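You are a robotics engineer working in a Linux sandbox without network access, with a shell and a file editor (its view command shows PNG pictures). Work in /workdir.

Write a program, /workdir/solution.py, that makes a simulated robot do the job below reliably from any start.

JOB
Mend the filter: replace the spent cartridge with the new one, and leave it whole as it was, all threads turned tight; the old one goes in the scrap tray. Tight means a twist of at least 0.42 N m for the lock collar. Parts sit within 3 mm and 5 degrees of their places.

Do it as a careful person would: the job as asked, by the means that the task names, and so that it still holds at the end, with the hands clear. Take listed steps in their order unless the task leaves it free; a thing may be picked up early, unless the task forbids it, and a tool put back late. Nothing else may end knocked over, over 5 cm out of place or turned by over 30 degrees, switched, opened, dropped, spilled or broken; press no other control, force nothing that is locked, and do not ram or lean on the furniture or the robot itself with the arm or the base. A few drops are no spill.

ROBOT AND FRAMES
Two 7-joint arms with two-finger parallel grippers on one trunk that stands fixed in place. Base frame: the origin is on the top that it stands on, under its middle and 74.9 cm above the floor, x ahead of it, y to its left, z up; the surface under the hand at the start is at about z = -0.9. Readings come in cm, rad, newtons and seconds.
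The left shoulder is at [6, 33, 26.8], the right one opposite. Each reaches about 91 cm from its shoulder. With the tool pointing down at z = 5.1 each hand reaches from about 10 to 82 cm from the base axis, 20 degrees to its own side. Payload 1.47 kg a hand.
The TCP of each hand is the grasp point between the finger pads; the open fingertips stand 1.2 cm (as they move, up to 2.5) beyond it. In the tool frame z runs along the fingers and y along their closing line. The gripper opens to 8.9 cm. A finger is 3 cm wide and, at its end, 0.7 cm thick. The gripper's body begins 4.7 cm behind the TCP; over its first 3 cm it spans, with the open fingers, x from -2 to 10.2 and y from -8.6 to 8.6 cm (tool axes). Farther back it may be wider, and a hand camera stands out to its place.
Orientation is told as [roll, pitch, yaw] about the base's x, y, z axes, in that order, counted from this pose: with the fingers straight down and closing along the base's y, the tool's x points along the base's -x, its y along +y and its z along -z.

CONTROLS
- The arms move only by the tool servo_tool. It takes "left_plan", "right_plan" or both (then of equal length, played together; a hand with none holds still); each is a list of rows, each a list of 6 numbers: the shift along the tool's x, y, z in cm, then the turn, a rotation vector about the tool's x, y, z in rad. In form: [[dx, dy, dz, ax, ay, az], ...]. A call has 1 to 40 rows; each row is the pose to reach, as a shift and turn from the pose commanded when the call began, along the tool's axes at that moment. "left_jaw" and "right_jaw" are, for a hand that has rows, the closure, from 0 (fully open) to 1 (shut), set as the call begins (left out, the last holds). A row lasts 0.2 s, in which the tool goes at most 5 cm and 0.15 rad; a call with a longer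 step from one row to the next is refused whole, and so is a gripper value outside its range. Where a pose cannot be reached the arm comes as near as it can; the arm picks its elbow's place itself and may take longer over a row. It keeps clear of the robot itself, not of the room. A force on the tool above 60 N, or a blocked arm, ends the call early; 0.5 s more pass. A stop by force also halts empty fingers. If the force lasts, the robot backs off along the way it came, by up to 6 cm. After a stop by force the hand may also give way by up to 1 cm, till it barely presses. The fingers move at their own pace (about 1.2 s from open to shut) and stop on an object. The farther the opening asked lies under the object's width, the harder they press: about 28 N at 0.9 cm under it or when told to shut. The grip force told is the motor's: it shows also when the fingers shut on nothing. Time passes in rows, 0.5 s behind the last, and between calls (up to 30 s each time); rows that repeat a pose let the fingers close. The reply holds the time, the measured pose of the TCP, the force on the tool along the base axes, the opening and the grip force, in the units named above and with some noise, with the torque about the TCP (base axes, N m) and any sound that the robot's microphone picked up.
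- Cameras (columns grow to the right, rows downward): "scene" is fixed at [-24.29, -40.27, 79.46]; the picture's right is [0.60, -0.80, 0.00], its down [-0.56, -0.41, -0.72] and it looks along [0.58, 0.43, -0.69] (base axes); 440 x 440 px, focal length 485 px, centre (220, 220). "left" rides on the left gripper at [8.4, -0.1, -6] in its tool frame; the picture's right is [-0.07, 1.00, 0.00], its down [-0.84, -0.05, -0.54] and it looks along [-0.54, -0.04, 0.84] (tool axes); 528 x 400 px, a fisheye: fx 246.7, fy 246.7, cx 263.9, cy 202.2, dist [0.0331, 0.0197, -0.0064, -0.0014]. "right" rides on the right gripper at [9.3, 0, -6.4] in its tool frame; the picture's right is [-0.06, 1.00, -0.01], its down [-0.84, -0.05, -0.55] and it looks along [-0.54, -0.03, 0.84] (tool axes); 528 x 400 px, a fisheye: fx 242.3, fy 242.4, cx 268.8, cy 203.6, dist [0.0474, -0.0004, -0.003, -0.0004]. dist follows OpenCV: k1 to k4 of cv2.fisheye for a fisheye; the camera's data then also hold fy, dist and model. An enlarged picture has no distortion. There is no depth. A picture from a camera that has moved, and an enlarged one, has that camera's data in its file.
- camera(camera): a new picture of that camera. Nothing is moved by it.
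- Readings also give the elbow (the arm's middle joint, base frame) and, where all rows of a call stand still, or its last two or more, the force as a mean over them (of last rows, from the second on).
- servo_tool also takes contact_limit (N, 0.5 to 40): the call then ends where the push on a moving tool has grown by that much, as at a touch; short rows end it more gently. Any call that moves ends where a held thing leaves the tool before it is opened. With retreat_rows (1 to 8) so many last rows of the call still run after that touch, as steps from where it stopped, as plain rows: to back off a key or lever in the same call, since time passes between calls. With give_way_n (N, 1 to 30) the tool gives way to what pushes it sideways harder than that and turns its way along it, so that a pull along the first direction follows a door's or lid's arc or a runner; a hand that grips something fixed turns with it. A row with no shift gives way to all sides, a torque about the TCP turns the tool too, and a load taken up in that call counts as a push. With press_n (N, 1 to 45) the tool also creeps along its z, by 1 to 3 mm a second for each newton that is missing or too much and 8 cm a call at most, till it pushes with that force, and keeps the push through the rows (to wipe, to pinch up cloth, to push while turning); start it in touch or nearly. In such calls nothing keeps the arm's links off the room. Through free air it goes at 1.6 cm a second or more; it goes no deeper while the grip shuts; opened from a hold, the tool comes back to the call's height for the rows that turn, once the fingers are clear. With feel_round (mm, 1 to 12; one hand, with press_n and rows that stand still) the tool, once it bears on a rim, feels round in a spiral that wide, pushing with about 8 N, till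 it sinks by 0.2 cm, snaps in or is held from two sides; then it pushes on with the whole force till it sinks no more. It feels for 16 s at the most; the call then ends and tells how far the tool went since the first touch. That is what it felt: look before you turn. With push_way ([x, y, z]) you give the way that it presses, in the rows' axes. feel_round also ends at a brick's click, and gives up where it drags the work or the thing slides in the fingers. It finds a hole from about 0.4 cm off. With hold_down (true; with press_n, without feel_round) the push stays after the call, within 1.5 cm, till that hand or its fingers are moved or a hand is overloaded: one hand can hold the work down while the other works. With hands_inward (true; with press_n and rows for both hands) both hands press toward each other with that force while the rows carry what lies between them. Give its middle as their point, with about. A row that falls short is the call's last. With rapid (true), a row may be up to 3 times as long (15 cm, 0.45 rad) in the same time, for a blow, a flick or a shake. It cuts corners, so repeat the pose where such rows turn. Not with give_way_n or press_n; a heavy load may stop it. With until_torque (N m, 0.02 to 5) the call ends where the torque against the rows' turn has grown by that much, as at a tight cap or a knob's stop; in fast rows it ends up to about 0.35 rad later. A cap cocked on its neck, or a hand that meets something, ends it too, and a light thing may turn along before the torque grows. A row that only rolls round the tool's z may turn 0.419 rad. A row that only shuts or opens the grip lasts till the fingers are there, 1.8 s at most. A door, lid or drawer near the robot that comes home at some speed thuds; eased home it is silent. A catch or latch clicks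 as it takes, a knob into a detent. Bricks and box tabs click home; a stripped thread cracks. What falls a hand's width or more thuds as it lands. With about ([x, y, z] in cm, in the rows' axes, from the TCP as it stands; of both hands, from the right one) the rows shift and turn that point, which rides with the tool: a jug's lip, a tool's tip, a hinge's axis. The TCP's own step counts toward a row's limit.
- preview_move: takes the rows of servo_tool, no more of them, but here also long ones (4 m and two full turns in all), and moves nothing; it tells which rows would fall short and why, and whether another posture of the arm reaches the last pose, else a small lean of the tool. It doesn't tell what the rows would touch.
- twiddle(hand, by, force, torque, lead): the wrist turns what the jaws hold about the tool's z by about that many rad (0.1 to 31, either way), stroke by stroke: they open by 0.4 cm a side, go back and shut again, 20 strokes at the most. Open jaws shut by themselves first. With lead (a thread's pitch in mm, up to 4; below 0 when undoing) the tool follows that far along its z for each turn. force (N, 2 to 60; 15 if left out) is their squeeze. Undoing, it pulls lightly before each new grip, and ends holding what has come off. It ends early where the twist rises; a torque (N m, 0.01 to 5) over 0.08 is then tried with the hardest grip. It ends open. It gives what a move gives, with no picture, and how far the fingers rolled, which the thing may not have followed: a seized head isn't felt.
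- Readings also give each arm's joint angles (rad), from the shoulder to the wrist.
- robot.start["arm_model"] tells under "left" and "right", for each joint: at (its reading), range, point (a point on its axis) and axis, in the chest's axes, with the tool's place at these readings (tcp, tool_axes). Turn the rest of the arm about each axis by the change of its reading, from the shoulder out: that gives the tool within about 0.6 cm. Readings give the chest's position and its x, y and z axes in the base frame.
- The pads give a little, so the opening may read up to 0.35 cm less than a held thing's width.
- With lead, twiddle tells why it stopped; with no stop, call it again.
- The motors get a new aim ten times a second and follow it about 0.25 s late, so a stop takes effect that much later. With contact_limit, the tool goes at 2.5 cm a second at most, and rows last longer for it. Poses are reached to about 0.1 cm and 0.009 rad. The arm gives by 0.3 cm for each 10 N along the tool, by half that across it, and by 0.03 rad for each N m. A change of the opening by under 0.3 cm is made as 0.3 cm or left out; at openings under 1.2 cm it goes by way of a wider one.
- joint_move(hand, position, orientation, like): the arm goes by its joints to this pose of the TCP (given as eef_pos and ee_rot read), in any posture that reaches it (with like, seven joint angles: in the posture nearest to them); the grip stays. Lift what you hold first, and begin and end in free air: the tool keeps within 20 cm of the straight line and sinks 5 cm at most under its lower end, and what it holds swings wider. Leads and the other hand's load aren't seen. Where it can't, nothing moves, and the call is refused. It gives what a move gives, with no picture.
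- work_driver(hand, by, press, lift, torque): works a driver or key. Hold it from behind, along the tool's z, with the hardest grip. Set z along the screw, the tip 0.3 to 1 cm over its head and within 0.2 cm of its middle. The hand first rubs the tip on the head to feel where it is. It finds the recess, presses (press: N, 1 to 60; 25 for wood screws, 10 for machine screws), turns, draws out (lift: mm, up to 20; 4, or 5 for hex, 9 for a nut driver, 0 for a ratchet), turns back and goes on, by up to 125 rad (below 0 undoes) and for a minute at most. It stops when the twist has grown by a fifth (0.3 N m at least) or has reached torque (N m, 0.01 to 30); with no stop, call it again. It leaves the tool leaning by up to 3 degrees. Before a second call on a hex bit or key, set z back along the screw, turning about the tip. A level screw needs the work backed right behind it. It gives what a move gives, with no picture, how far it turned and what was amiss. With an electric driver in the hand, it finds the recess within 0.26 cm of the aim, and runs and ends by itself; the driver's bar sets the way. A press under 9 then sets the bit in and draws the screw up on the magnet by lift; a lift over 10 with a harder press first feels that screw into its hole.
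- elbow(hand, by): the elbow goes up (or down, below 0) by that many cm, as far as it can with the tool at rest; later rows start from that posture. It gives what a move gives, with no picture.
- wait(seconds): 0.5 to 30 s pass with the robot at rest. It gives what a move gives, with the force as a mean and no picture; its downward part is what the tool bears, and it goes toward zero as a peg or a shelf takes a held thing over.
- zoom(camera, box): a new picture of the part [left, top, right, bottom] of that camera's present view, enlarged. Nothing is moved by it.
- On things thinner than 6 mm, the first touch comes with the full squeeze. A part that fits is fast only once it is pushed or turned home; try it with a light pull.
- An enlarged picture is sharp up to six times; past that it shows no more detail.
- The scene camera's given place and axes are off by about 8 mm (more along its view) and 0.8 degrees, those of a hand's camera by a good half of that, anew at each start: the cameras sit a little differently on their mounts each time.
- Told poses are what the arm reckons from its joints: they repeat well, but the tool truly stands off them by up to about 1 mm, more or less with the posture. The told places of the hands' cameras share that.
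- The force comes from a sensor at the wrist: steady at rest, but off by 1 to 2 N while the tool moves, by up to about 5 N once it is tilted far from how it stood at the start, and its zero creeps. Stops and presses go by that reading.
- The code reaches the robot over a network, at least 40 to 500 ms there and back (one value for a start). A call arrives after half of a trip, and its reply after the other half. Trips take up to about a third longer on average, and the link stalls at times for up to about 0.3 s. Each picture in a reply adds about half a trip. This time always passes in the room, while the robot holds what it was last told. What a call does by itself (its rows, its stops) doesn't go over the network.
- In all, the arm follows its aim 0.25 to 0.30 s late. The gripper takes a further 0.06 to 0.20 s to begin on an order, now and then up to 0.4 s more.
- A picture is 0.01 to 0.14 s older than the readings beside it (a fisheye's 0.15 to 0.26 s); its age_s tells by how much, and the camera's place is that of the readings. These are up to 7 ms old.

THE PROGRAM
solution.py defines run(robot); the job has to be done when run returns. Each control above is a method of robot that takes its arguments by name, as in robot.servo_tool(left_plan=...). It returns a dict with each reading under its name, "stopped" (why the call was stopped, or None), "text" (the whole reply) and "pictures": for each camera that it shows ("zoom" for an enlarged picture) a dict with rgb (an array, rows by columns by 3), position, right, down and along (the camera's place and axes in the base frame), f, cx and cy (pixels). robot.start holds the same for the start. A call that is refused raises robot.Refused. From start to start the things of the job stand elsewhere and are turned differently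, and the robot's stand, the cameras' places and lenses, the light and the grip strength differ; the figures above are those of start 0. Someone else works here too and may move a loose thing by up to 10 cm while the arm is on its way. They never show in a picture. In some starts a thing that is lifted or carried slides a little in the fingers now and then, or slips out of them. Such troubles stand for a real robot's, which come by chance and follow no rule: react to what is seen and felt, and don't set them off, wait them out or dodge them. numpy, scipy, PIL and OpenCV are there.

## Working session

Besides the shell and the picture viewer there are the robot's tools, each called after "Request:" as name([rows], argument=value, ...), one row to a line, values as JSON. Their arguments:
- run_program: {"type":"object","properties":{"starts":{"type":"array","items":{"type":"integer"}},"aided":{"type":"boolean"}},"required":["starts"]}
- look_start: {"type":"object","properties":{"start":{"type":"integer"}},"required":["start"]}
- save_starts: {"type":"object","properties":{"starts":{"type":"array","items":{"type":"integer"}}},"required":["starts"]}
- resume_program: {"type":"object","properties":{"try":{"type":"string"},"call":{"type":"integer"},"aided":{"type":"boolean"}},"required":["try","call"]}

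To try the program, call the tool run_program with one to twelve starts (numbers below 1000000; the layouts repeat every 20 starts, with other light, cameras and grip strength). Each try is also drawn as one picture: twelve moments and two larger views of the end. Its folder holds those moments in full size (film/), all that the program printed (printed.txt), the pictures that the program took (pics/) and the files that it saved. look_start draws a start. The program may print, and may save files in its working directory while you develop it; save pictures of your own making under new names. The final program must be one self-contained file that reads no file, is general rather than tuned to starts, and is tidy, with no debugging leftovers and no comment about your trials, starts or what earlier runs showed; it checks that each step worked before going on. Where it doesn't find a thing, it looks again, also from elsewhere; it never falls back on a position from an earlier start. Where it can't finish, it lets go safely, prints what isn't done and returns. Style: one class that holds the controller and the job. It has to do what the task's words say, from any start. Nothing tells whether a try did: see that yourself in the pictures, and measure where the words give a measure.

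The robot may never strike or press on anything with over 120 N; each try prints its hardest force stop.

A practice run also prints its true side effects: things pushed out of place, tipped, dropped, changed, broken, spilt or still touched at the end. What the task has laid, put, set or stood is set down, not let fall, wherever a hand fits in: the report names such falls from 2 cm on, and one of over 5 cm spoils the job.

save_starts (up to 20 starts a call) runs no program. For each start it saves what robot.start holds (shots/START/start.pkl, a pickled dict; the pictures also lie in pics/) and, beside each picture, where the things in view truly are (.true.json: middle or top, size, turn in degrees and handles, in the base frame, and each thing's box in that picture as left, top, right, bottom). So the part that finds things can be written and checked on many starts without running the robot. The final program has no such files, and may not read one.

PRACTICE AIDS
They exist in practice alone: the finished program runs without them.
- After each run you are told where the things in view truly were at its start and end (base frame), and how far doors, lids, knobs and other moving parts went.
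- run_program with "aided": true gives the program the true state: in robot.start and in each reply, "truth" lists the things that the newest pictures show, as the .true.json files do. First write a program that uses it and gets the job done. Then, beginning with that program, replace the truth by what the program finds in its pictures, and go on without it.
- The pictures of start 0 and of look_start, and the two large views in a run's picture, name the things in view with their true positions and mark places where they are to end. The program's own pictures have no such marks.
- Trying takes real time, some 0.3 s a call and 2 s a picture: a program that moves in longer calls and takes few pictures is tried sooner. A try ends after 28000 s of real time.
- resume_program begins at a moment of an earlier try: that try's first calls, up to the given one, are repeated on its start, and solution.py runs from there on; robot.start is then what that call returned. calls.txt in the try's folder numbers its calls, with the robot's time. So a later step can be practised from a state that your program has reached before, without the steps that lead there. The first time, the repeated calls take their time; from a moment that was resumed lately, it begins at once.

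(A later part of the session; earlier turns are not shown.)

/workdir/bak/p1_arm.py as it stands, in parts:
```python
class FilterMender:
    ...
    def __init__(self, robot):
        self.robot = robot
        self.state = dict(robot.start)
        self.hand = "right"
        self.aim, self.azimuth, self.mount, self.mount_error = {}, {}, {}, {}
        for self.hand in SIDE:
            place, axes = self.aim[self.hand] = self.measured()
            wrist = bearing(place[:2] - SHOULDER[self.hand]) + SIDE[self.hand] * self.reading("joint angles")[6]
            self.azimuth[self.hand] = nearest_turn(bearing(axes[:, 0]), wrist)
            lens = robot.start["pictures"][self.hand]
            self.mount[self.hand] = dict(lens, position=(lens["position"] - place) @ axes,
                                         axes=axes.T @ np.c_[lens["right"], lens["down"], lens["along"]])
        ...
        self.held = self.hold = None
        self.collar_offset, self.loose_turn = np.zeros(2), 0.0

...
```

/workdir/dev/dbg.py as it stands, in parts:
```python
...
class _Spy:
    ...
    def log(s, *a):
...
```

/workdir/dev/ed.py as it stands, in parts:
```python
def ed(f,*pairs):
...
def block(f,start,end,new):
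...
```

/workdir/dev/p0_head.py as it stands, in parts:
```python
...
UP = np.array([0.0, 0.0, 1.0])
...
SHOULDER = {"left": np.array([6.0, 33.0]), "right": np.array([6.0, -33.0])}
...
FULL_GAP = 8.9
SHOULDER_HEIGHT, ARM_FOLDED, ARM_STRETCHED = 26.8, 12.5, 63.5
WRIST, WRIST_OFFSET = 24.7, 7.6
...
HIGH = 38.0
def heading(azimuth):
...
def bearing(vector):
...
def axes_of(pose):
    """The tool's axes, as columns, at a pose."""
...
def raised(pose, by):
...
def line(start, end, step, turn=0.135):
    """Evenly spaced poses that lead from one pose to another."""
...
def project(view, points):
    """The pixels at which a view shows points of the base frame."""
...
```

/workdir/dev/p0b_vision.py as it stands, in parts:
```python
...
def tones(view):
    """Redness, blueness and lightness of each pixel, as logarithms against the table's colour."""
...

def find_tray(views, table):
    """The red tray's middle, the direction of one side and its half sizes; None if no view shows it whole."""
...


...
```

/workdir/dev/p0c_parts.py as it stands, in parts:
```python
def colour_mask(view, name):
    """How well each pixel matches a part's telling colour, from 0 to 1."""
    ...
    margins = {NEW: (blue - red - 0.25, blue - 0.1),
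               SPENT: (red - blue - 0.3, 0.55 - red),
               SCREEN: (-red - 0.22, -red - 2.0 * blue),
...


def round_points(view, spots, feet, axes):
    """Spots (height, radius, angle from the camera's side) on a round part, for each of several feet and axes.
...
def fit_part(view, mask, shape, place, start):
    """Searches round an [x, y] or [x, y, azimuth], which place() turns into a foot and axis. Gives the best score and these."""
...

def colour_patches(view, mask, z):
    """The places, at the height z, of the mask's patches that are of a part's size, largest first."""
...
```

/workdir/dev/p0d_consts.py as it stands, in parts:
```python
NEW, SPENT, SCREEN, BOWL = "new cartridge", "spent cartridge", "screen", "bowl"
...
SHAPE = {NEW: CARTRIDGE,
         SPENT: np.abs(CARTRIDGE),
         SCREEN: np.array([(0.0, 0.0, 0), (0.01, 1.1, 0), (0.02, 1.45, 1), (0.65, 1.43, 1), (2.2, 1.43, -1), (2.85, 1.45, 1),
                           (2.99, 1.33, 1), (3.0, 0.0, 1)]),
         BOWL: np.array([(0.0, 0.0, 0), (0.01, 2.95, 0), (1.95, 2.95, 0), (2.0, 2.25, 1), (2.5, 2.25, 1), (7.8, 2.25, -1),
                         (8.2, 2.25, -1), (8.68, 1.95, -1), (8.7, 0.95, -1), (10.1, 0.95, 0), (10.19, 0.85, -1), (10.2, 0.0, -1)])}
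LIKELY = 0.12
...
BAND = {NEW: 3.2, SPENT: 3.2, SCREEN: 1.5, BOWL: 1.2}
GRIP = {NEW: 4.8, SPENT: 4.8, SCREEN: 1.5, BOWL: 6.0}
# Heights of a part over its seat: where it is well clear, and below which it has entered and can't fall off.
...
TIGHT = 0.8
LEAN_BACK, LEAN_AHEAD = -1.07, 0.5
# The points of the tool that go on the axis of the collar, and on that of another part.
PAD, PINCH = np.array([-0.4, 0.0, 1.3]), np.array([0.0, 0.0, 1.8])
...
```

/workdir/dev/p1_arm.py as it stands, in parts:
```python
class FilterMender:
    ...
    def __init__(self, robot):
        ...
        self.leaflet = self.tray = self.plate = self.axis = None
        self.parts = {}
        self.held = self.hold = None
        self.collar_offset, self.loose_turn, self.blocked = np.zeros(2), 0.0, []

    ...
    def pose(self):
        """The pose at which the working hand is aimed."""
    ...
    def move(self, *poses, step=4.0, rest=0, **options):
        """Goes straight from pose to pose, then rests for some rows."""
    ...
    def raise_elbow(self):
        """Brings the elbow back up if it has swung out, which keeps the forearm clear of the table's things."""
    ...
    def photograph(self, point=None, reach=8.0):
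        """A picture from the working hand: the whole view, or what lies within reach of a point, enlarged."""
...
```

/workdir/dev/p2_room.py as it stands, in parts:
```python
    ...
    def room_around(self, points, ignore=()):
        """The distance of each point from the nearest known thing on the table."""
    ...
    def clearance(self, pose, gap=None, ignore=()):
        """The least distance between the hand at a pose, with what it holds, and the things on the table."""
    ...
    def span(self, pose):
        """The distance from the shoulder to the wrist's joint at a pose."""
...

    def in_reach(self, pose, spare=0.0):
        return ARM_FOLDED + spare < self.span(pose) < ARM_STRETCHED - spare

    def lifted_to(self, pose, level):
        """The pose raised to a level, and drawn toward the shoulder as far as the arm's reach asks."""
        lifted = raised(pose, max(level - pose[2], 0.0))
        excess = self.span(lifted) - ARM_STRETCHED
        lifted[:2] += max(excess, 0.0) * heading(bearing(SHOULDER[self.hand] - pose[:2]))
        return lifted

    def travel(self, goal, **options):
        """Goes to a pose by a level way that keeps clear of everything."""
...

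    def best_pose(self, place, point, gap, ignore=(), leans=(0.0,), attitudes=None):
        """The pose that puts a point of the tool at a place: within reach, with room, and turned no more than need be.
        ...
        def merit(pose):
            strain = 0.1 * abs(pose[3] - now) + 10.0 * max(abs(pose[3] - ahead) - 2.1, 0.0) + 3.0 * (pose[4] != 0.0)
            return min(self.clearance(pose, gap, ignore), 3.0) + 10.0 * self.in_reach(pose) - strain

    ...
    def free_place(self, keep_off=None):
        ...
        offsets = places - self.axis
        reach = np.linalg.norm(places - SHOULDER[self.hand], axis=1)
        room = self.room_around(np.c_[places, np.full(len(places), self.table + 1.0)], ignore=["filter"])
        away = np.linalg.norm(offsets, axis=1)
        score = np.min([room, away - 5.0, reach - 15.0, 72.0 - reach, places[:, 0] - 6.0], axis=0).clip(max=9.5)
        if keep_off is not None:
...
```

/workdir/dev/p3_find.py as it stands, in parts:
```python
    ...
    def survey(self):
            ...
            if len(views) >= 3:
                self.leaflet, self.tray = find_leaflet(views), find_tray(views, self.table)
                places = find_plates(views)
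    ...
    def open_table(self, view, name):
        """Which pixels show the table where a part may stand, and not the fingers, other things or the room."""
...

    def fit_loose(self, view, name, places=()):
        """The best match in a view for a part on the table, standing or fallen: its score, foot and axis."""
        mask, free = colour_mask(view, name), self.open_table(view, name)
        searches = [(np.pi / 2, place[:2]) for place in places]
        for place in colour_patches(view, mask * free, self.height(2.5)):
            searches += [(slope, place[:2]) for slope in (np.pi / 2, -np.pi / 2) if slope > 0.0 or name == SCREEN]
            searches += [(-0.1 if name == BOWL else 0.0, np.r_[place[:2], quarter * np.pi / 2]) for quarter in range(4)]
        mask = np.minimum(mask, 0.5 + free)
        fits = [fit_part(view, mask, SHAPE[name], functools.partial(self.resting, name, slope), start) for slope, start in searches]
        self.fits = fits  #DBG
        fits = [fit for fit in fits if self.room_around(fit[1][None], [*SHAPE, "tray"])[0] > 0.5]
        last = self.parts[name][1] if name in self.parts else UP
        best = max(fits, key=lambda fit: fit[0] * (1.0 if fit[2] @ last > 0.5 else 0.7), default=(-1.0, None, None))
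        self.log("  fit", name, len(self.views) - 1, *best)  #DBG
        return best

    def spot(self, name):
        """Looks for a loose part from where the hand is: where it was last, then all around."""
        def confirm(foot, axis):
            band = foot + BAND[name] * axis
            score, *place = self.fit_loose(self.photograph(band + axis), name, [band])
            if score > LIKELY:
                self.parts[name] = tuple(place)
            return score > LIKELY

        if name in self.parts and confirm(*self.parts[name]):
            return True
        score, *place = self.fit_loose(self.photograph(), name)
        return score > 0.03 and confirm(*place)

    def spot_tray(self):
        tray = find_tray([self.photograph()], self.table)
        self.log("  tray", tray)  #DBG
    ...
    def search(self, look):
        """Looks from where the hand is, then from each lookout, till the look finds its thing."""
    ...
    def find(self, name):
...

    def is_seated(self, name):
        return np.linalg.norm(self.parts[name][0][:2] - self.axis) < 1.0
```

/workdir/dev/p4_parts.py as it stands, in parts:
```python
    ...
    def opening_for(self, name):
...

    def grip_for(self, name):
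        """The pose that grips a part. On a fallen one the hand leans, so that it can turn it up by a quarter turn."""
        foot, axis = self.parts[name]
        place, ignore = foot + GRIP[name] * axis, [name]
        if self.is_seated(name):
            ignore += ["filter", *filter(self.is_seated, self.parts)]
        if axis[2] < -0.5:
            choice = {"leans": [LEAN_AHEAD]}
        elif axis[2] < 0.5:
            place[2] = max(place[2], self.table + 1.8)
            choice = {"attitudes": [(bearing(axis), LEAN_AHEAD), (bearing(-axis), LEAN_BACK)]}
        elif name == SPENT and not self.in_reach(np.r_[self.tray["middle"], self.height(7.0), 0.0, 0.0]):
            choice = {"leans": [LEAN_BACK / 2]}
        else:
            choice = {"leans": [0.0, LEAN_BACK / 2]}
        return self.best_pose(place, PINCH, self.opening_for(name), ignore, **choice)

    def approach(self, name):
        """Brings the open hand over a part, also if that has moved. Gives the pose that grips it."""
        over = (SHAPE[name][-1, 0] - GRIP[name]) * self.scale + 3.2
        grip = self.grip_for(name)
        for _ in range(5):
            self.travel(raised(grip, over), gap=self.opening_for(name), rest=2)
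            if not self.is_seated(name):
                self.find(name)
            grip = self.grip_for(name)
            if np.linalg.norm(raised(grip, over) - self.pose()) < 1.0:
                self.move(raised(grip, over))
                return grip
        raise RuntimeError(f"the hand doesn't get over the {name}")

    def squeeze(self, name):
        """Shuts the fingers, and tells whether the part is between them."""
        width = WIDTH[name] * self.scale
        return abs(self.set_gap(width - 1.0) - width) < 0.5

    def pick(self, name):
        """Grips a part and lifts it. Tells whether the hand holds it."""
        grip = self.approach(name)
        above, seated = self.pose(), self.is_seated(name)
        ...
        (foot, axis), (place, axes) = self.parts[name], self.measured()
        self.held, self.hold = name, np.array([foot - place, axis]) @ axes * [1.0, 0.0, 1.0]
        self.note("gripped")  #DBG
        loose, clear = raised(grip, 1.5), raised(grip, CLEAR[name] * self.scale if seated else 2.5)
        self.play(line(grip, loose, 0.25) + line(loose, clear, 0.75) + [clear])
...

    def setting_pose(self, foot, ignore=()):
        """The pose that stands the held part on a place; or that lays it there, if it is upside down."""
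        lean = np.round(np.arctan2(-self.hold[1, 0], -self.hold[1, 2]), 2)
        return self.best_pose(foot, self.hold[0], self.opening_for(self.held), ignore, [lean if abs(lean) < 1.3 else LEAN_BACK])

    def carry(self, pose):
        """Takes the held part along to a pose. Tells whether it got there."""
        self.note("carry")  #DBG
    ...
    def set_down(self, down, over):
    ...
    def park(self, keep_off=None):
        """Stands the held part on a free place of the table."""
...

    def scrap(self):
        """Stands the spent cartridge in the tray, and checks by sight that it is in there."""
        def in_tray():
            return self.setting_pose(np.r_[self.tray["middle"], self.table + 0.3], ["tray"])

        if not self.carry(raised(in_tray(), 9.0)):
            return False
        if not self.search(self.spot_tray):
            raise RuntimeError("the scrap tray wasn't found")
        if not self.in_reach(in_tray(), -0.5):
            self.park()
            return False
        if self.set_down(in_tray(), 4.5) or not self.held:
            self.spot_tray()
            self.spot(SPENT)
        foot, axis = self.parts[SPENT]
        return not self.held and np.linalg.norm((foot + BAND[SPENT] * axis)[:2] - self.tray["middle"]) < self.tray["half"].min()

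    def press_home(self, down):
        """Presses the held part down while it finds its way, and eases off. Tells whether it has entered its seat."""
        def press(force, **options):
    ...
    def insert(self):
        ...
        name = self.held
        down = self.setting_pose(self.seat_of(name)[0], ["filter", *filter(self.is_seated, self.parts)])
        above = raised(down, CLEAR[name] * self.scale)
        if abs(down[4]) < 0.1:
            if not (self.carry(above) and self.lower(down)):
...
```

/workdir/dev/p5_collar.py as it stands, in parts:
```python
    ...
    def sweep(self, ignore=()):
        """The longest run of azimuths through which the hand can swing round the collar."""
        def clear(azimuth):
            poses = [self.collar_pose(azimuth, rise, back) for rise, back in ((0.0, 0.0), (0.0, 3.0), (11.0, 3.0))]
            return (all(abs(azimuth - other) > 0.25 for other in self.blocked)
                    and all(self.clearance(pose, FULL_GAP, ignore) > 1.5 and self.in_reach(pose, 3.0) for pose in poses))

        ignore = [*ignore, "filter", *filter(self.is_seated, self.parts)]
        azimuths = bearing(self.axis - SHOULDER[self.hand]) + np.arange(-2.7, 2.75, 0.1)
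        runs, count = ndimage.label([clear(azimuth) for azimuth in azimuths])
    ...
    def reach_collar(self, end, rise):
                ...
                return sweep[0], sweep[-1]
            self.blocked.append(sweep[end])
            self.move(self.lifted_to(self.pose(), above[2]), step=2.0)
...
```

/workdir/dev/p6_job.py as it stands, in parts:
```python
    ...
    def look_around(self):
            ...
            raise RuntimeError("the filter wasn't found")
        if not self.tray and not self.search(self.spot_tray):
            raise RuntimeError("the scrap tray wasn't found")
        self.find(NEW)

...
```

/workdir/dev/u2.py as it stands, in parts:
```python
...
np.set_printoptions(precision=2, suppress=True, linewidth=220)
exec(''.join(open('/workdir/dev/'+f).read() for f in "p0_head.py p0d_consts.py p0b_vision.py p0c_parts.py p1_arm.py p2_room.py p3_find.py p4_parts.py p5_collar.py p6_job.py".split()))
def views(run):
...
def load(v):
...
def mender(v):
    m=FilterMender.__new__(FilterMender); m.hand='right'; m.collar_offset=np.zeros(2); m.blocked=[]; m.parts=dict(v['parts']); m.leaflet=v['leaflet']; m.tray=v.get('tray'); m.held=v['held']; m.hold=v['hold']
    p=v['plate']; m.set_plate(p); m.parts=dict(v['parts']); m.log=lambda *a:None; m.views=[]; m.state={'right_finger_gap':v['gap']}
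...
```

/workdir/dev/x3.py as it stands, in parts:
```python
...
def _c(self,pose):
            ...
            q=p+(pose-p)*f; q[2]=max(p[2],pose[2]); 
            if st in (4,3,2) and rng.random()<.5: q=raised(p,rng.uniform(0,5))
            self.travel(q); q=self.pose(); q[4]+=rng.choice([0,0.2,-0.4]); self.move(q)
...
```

```bash
cd /workdir && cat > /tmp/e.py <<'EOF'
exec(open('/workdir/dev/ed.py').read())
ed('p0d_consts.py','GRIP = {NEW: 4.8, SPENT: 4.8, SCREEN: 1.5, BOWL: 6.0}','GRIP = {NEW: 3.8, SPENT: 3.8, SCREEN: 1.3, BOWL: 5.3}',
'LEAN_BACK, LEAN_AHEAD = -1.07, 0.5\n','''# Leans with which a part is gripped, and for each the lean with which it is then set down.
UPRIGHT, SLANTED, AHEAD, BACK = 0.0, -0.5, 0.5, -1.07
SETTING_LEAN = {UPRIGHT: UPRIGHT, SLANTED: SLANTED, AHEAD: BACK, BACK: AHEAD}
''','(0.0, 0.0, 0), (0.01, 1.1, 0), (0.02, 1.45, 1), (0.65, 1.43, 1), (2.2, 1.43, -1), (2.85, 1.45, 1),','(0.0, 0.0, 0), (0.02, 1.45, 1), (0.65, 1.43, 1), (2.2, 1.43, -1), (2.85, 1.45, 1),')
ed('p0c_parts.py','SPENT: (red - blue - 0.3, 0.55 - red),','SPENT: (red - blue - 0.25, -blue - 0.6 * red),',
'def colour_patches(','''def turned_right(view, foot, axis):
    """The screen's foot and axis, with its ends swapped if the dark bore isn't at the foot."""
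    top = foot + SHAPE[SCREEN][-1, 0] * axis
    foot_seen = (view["position"] - (foot + top) / 2) @ axis < 0.0
    spots = np.array([(0.0, radius, angle) for radius in (0.5, 1.25) for angle in np.linspace(-3.0, 3.0, 20)])
    pixels = project(view, round_points(view, spots, np.array([foot if foot_seen else top]), axis[None])[0])
    bore, rim = np.median(cv2.remap(tones(view)[2], pixels.reshape(2, -1, 2).astype(np.float32), None, cv2.INTER_LINEAR), axis=1)
    turned_right.last = rim - bore  #DBG
    return (foot, axis) if (rim - bore > 0.35) == foot_seen else (top, -axis)


def colour_patches(''')
ed('p1_arm.py','self.held = self.hold = None','self.held = self.hold = self.setting_lean = None',
'self.collar_offset, self.loose_turn, self.blocked = np.zeros(2), 0.0, []','self.collar_offset, self.loose_turn = np.zeros(2), 0.0',
'self.parts = {}','self.parts, self.unreached = {}, []')
block('p2_room.py','    def in_reach(self','    def lifted_to','''    def in_reach(self, pose, spare=0.0):
        """Whether the arm is long enough for a pose, can fold to it, and has no need to go round the trunk."""
        wrist = pose[:2] - WRIST * axes_of(pose)[:2, 2]
        return ARM_FOLDED + spare < self.span(pose) < ARM_STRETCHED - spare and bearing(wrist - SHOULDER[self.hand]) < 1.47

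    def has_failed(self, pose):
        """Whether the hand has been unable to get to a pose like this."""
        return any(np.linalg.norm((pose - other) * [0.2, 0.2, 0.0, 3.0, 5.0]) < 1.0 for other in self.unreached)

''')
block('p2_room.py','    def travel(self','    def best_pose','''    def way_to(self, goal):
        """The corners of a way to a pose, level in between and as low as is clear; and whether all of it is clear."""
        start = self.pose()
        needed = min(2.5, self.clearance(start), self.clearance(goal)) - 0.1
        for level in np.arange(min(max(start[2], goal[2]), HIGH), HIGH + 1.0):
            corners = [self.lifted_to(start, level), self.lifted_to(goal, level), self.lifted_to(goal, goal[2])]
            if all(self.clearance(pose) >= needed for pose in line(*corners[:2], 1.5)):
                return corners, needed > 0.3
        return corners, False

    def travel(self, goal, **options):
        """Goes to a pose, feeling its way if there is little room. Tells whether it got there."""
        goal = np.asarray(goal, float)
        for _ in range(3):
            self.raise_elbow()
            corners, clear = self.way_to(goal)
            if not clear: self.log("! TIGHT", self.clearance(self.pose()), self.clearance(goal))  #DBG
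            if self.move(*corners, step=2.5 if self.held else 4.0, **options, **({} if clear else {"contact_limit": 10})):
                return True
            if self.state["stopped"]:
                break
        self.unreached.append(goal)
        return False

''')
ed('p2_room.py','leans=(0.0,), attitudes','leans=(UPRIGHT,), attitudes','3.0 * (pose[4] != 0.0)','3.0 * (pose[4] != UPRIGHT)',
'10.0 * self.in_reach(pose) - strain','10.0 * self.in_reach(pose) - 5.0 * self.has_failed(pose) - strain',
'''        reach = np.linalg.norm(places - SHOULDER[self.hand], axis=1)
''','''        reach = np.linalg.norm(places - SHOULDER[self.hand], axis=1)
        off_trunk = (places - SHOULDER[self.hand]) @ heading(-0.27) + 9.5
''','72.0 - reach, places[:, 0] - 6.0]','72.0 - reach, off_trunk]')
block('p3_find.py','    def fit_loose(self','    def spot_tray','''    def fit_loose(self, view, name, places=()):
        """The best match in a view for a part on the table, standing or lying: its score, foot and axis."""
        mask, free = colour_mask(view, name), self.open_table(view, name)
        patches = colour_patches(view, mask * free, self.height(2.5))
        searches = [(np.pi / 2, place[:2]) for place in [*places, *patches]]
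        searches += [(-0.1 if name == BOWL else 0.0, np.r_[place[:2], turn * np.pi / 2]) for place in patches for turn in range(4)]
        mask = np.minimum(mask, 0.5 + free)
        fits = [fit_part(view, mask, SHAPE[name], functools.partial(self.resting, name, slope), start) for slope, start in searches]
        self.fits = fits  #DBG
        fits = [fit for fit in fits if self.room_around(fit[1][None], [*SHAPE, "tray"])[0] > 0.5]
        best = max(fits, key=lambda fit: fit[0], default=(-1.0, None, None))
        self.log("  fit", name, len(self.views) - 1, *best)  #DBG
        return best

    def spot(self, name):
        """Looks for a loose part from where the hand is: where it was last, then all around."""
        def confirm(foot, axis):
            view = self.photograph(foot + GRIP[name] * axis)
            score, *place = self.fit_loose(view, name, [foot])
            if score > LIKELY:
                self.parts[name] = turned_right(view, *place) if name == SCREEN else tuple(place)
                if name == SCREEN: self.log("  bore", turned_right.last, self.parts[name][1])  #DBG
            return score > LIKELY

        if name in self.parts and confirm(*self.parts[name]):
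            return True
        score, *place = self.fit_loose(self.photograph(), name)
        return score > 0.03 and confirm(*place)

''')
block('p4_parts.py','    def grip_for(self','    def squeeze','''    def grip_for(self, name):
        """The pose that grips a part. On a fallen one the hand leans, so that it can turn it up by a quarter turn."""
        foot, axis = self.parts[name]
        place, ignore = foot + GRIP[name] * axis, self.assembly() if self.is_seated(name) else [name]
        if axis[2] < -0.5:
            choice = {"leans": [AHEAD]}
        elif axis[2] < 0.5:
            place[2] = max(place[2], self.table + 1.8)
            leans = (UPRIGHT, UPRIGHT) if name == SPENT else (AHEAD, BACK)
            choice = {"attitudes": list(zip((bearing(axis), bearing(-axis)), leans))}
        elif name == SPENT and not self.in_reach(np.r_[self.tray["middle"], self.height(7.0), 0.0, UPRIGHT]):
            choice = {"leans": [SLANTED]}
        else:
            choice = {"leans": [UPRIGHT, SLANTED]}
        return self.best_pose(place, PINCH, self.opening_for(name), ignore, **choice)

    def hemmed_in_by(self, name):
        """The other loose parts that leave the hand no room to grip a part."""
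        grip, things = self.grip_for(name), {*self.parts, "filter", "tray"}
        loose = [other for other in self.parts if other != name and not self.is_seated(other) and not self.is_scrapped(other)]
        room = functools.partial(self.clearance, grip, self.opening_for(name))
        return [other for other in loose if room(things - {other}) < min(-0.5, room(things))]

    def approach(self, name):
        """Brings the open hand over a part, also if that has moved. Gives the pose that grips it."""
        over = (SHAPE[name][-1, 0] - GRIP[name]) * self.scale + 3.2
        for _ in range(6):
            foot, axis = self.parts[name]
            viewpoint = raised(self.grip_for(name), over)
            viewpoint[4] *= axis[2] > 0.5
            self.travel(viewpoint, gap=self.opening_for(name), rest=2)
            if not self.is_seated(name):
                self.find(name)
            grip = self.grip_for(name)
            if np.linalg.norm(self.parts[name][0] - foot) < 1.5 and self.travel(raised(grip, over)):
                return grip
        raise RuntimeError(f"the hand doesn't get over the {name}")

''')
block('p4_parts.py','    def hemmed_in_by','    def approach','')
ed('p4_parts.py','''@ axes * [1.0, 0.0, 1.0]
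''','''@ axes * [1.0, 0.0, 1.0]
        self.setting_lean = SETTING_LEAN[grip[4]]
''')
block('p4_parts.py','    def setting_pose(self','    def carry','''    def setting_pose(self, foot, ignore=()):
        """The pose that stands the held part with its foot on a place."""
        height = GRIP[self.held]
        return self.best_pose(foot + height * self.scale * UP, self.hold[0] + height * self.hold[1],
                              self.opening_for(self.held), ignore, [self.setting_lean])

''')
block('p4_parts.py','    def scrap(self','    def press_home','''    def scrap(self):
        """Sets the spent cartridge in the tray, and checks by sight that it is in there."""
        def in_tray():
            return self.setting_pose(np.r_[self.tray["middle"], self.table + 0.3], ["tray"])

        if self.carry(raised(in_tray(), 9.0)):
            self.find_tray()
            if self.in_reach(in_tray(), -2.0):
                self.set_down(in_tray(), 4.5)
            else:
                self.park()
        if self.held:
            return False
        self.find_tray()
        self.search(lambda: self.spot(SPENT))
        foot, axis = self.parts[SPENT]
        middle = np.r_[(foot + BAND[SPENT] * axis)[:2], self.table]
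        return self.room_around(middle[None], [*SHAPE, "filter"])[0] < -1.0

''')
ed('p4_parts.py','["filter", *filter(self.is_seated, self.parts)])','self.assembly())','if abs(down[4]) < 0.1:','if self.setting_lean == UPRIGHT:')
ed('p3_find.py','''    def is_seated(self, name):
        return np.linalg.norm(self.parts[name][0][:2] - self.axis) < 1.0
''','''    def find_tray(self):
        if not self.search(self.spot_tray):
            raise RuntimeError("the scrap tray wasn't found")

    def is_seated(self, name):
        return np.linalg.norm(self.parts[name][0][:2] - self.axis) < 1.0

    def assembly(self):
        """The names of the filter and of the parts that sit in it."""
        return ["filter", *filter(self.is_seated, self.parts)]
''','find_tray(views, self.table)','outline_tray(views, self.table)','find_tray([self.photograph()]','outline_tray([self.photograph()]')
ed('p0b_vision.py','def find_tray(','def outline_tray(')
ed('t6.py','find_tray','outline_tray')
ed('p6_job.py','''        if not self.tray and not self.search(self.spot_tray):
            raise RuntimeError("the scrap tray wasn't found")
''','''        if not self.tray:
            self.find_tray()
''')
ed('p5_collar.py','''            return (all(abs(azimuth - other) > 0.25 for other in self.blocked)
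                    and all(self.clearance(pose, FULL_GAP, ignore) > 1.5 and self.in_reach(pose, 3.0) for pose in poses))
''','''            return all(self.clearance(pose, FULL_GAP, [*ignore, *self.assembly()]) > 1.5
                       and self.in_reach(pose, 3.0) and not self.has_failed(pose) for pose in poses)
''','''        ignore = [*ignore, "filter", *filter(self.is_seated, self.parts)]
''','','self.blocked.append(sweep[end])','self.unreached.append(on)')
ed('u2.py','m.blocked=[]','m.unreached=[]')
ed('x3.py','if st in (4,3,2) and rng.random()<.5: q=raised(p,rng.uniform(0,5))','''if st in (9,4,3,2): q=raised(p,rng.uniform(0,3))
            else: q=raised(pose,rng.uniform(0,2))''')
EOF
python3 /tmp/e.py && EXTRA=x3.py dev/build.sh && python3 dev/t6.py | sed 's/array//g' | tr -s ' ' | cut -c1-200; cat > /tmp/a.py <<'E'
exec(open('/workdir/dev/u2.py').read())
for run,name,idx in (('024_start68',SCREEN,(47,48,49,58)),('024_start46',SCREEN,(18,19)),('024_start59',SCREEN,(38,39)),('024_start50',SPENT,(24,25,27)),('024_start52',SPENT,(33,40))):
    V=views(run)
    for i in idx:
        v=V[i]; w=load(v); m=mender(v); q=m.fit_loose(w,name)
        print(run,i,round(q[0],2),*(turned_right(w,*q[1:]) if name==SCREEN else q[1:]),turned_right.last)
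for d in sorted(glob.glob('runs/021*')):
    V=views(os.path.basename(d)); o=[]
    for i,v in enumerate(V[1:]):
        name=V[i]['held']
        if name in (SPENT,SCREEN) and not v['held']:
            w=load(v); q=mender(v).fit_loose(w,name,[v['parts'][name][0]]); o+=[q[0],np.linalg.norm(q[1]-v['parts'][name][0])]
            if name==SCREEN: turned_right(w,*q[1:]); o+=[turned_right.last]
    print(d[-2:],np.array(o))
E
python3 /tmp/a.py
```

```text
1175 ../solution.py
20 [([-35., 34.]), ([-69., 28.]), ([-69., 28.])] 13 18 18 [20.74 10.14]
21 [([34., 40.]), ([-92., -17.]), ([-92., -17.])] 2 14 14 [13.7 -9.12]
22 [([-78., 20.]), ([-78., 20.]), ([-78., 20.])] 18 18 18 [28.94 11.08]
23 [([-107., -10.]), ([-107., -10.]), ([-107., -10.])] 18 18 18 [21.87 -5.42]
24 [([20., 66.]), ([-100., -54.]), ([-100., -54.])] 9 9 9 [15.06 -8.55]
25 [([-98., -18.]), ([-98., -18.]), ([-98., -18.])] 15 15 15 [14.57 -8.42]
26 [([-93., 4.]), ([-93., 4.]), ([-93., 4.])] 18 18 18 [15.94 5.53]
27 [None, ([-85., 12.]), ([-85., 12.])] 0 18 18 [ 28.05 -21.47]
28 [([-89., 8.]), ([-89., 8.]), ([-89., 8.])] 18 18 18 [16.79 2.82]
29 [([137., 182.]), ([-93., 5.]), ([-93., 5.])] 9 18 18 [15.84 -8.28]
30 [([ 90., 165.]), ([-105., -7.]), ([-105., -7.])] 14 18 18 [17.5 -9.29]
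31 [([-25., 15.]), ([-94., 4.]), ([-94., 4.])] 8 18 18 [17.11 -3.59]
32 [([ 8., 71.]), ([-107., -10.]), ([-107., -10.])] 12 18 18 [18.61 -5.67]
33 [([-72., 25.]), ([-101., -4.]), ([-101., -4.])] 18 18 18 [17.96 -4.49]
34 [([-101., -3.]), ([-101., -3.]), ([-101., -3.])] 18 18 18 [41.87 3.7 ]
35 [([37., 71.]), ([-84., 14.]), ([-84., 14.])] 7 18 18 [13.34 -8.22]
36 [([133., 208.]), ([-102., -4.]), ([-102., -4.])] 14 18 18 [18.58 -4.47]
37 [([-97., 0.]), ([-97., 0.]), ([-97., 0.])] 18 18 18 [17.04 3.86]
38 [([-31., -8.]), ([-77., -8.]), ([-77., -8.])] 5 13 13 [18.89 13.23]
39 [([-7., 38.]), ([-88., 10.]), ([-88., 10.])] 9 18 18 [32.04 14.31]
024_start68 47 0.31 [44.37 -1.24  2.22] [-0.    0.   -0.96] 1.42534
024_start68 48 0.27 [44.35 -1.23  2.22] [-0.    0.   -0.96] 1.3703556
024_start68 49 0.26 [44.34 -1.28  2.22] [-0.    0.   -0.96] 2.0462098
024_start68 58 0.27 [37.8   2.76  2.22] [ 0.   -0.   -0.96] 2.0497842
024_start46 18 0.42 [14.89  1.64  0.45] [-0.65 -0.69  0.  ] 1.4693172
024_start46 19 0.3 [14.83  1.74  0.45] [-0.65 -0.69  0.  ] 1.3351574
024_start59 38 0.4 [ -5.29 -25.84   2.21] [-0.    0.   -0.99] 1.3167217
024_start59 39 0.29 [ -4.95 -25.89   2.21] [-0.    0.   -0.99] 1.2491276
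024_start50 24 0.23 [30.88 25.33  1.78] [0.77 0.75 0.  ] 1.2491276
024_start50 25 0.25 [30.48 25.17  1.78] [0.76 0.76 0.  ] 1.2491276
024_start50 27 0.24 [30.49 25.18  1.78] [0.77 0.75 0.  ] 1.2491276
024_start52 33 0.02 [32.54 12.49  1.69] [-0.95 -0.39  0.  ] 1.2491276
024_start52 40 0.07 [ 3.62 20.81  1.69] [0.8  0.64 0.  ] 1.2491276
42 [ 0.4   0.18  0.32  0.31  0.41  0.07 13.22  0.01]
53 [ 0.34  0.11  0.05  0.33  0.49  0.06 14.65  0.01]Traceback (most recent call last):
  File "/tmp/a.py", line 12, in <module>
    w=load(v); q=mender(v).fit_loose(w,name,[v['parts'][name][0]]); o+=[q[0],np.linalg.norm(q[1]-v['parts'][name][0])]
                                                                                            ~~~~^~~~~~~~~~~~~~~~~~~~
TypeError: unsupported operand type(s) for -: 'NoneType' and 'float'
```

```bash
cd /workdir && ls dev runs | head -100 && cat dev/build.sh && wc -l dev/p*.py
```

```text
dev:
base.py
build.sh
c1.py
cal.pkl
dbg.py
e1.py
e2.py
e3.py
e4.py
e5.py
e6.py
e7.py
e8.py
ed.py
kin.py
p0_head.py
p0b_vision.py
p0c_parts.py
p0d_consts.py
p1_arm.py
p2_room.py
p3_find.py
p4_parts.py
p5_collar.py
p6_job.py
sum.py
t1.py
t2.py
t3.py
t4.py
t5.py
t6.py
t7.py
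t8.py
u2.py
util.py
x1.py
x2.py
x3.py

runs:
002_start6
003_start13
004_start5
005_start5
006_start5
007_start5
008_start5
009_start5
010_start5
011_start5
012_start14
012_start18
012_start7
013_start20
013_start21
013_start22
013_start23
013_start24
013_start25
013_start26
013_start27
013_start28
013_start29
014_start30
014_start31
014_start32
014_start33
014_start34
014_start35
014_start36
014_start37
014_start38
014_start39
015_start40
015_start41
015_start42
015_start45
016_start40
016_start41
016_start42
016_start45
017_start41
017_start42
017_start43
017_start44
017_start46
017_start47
017_start48
017_start49
017_start50
017_start51
018_start42
018_start44
018_start52
018_start53
018_start54
018_start55
018_start56
#!/bin/bash
# build.sh [final | RUN STEPSLEFT]
cd /workdir/dev
P="p0_head.py p0d_consts.py p0b_vision.py p0c_parts.py p1_arm.py p2_room.py p3_find.py p4_parts.py p5_collar.py p6_job.py"
if [ "$1" = final ]; then cat $P | grep -v '#DBG' > ../solution.py; else (cat $P; echo "_RESUME='$1 $2'.split()"; cat dbg.py $EXTRA) > ../solution.py; fi
python3 ../solution.py && wc -l ../solution.py
   83 dev/p0_head.py
  166 dev/p0b_vision.py
  102 dev/p0c_parts.py
   36 dev/p0d_consts.py
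  110 dev/p1_arm.py
  116 dev/p2_room.py
  133 dev/p3_find.py
  168 dev/p4_parts.py
  108 dev/p5_collar.py
   74 dev/p6_job.py
 1096 total
```

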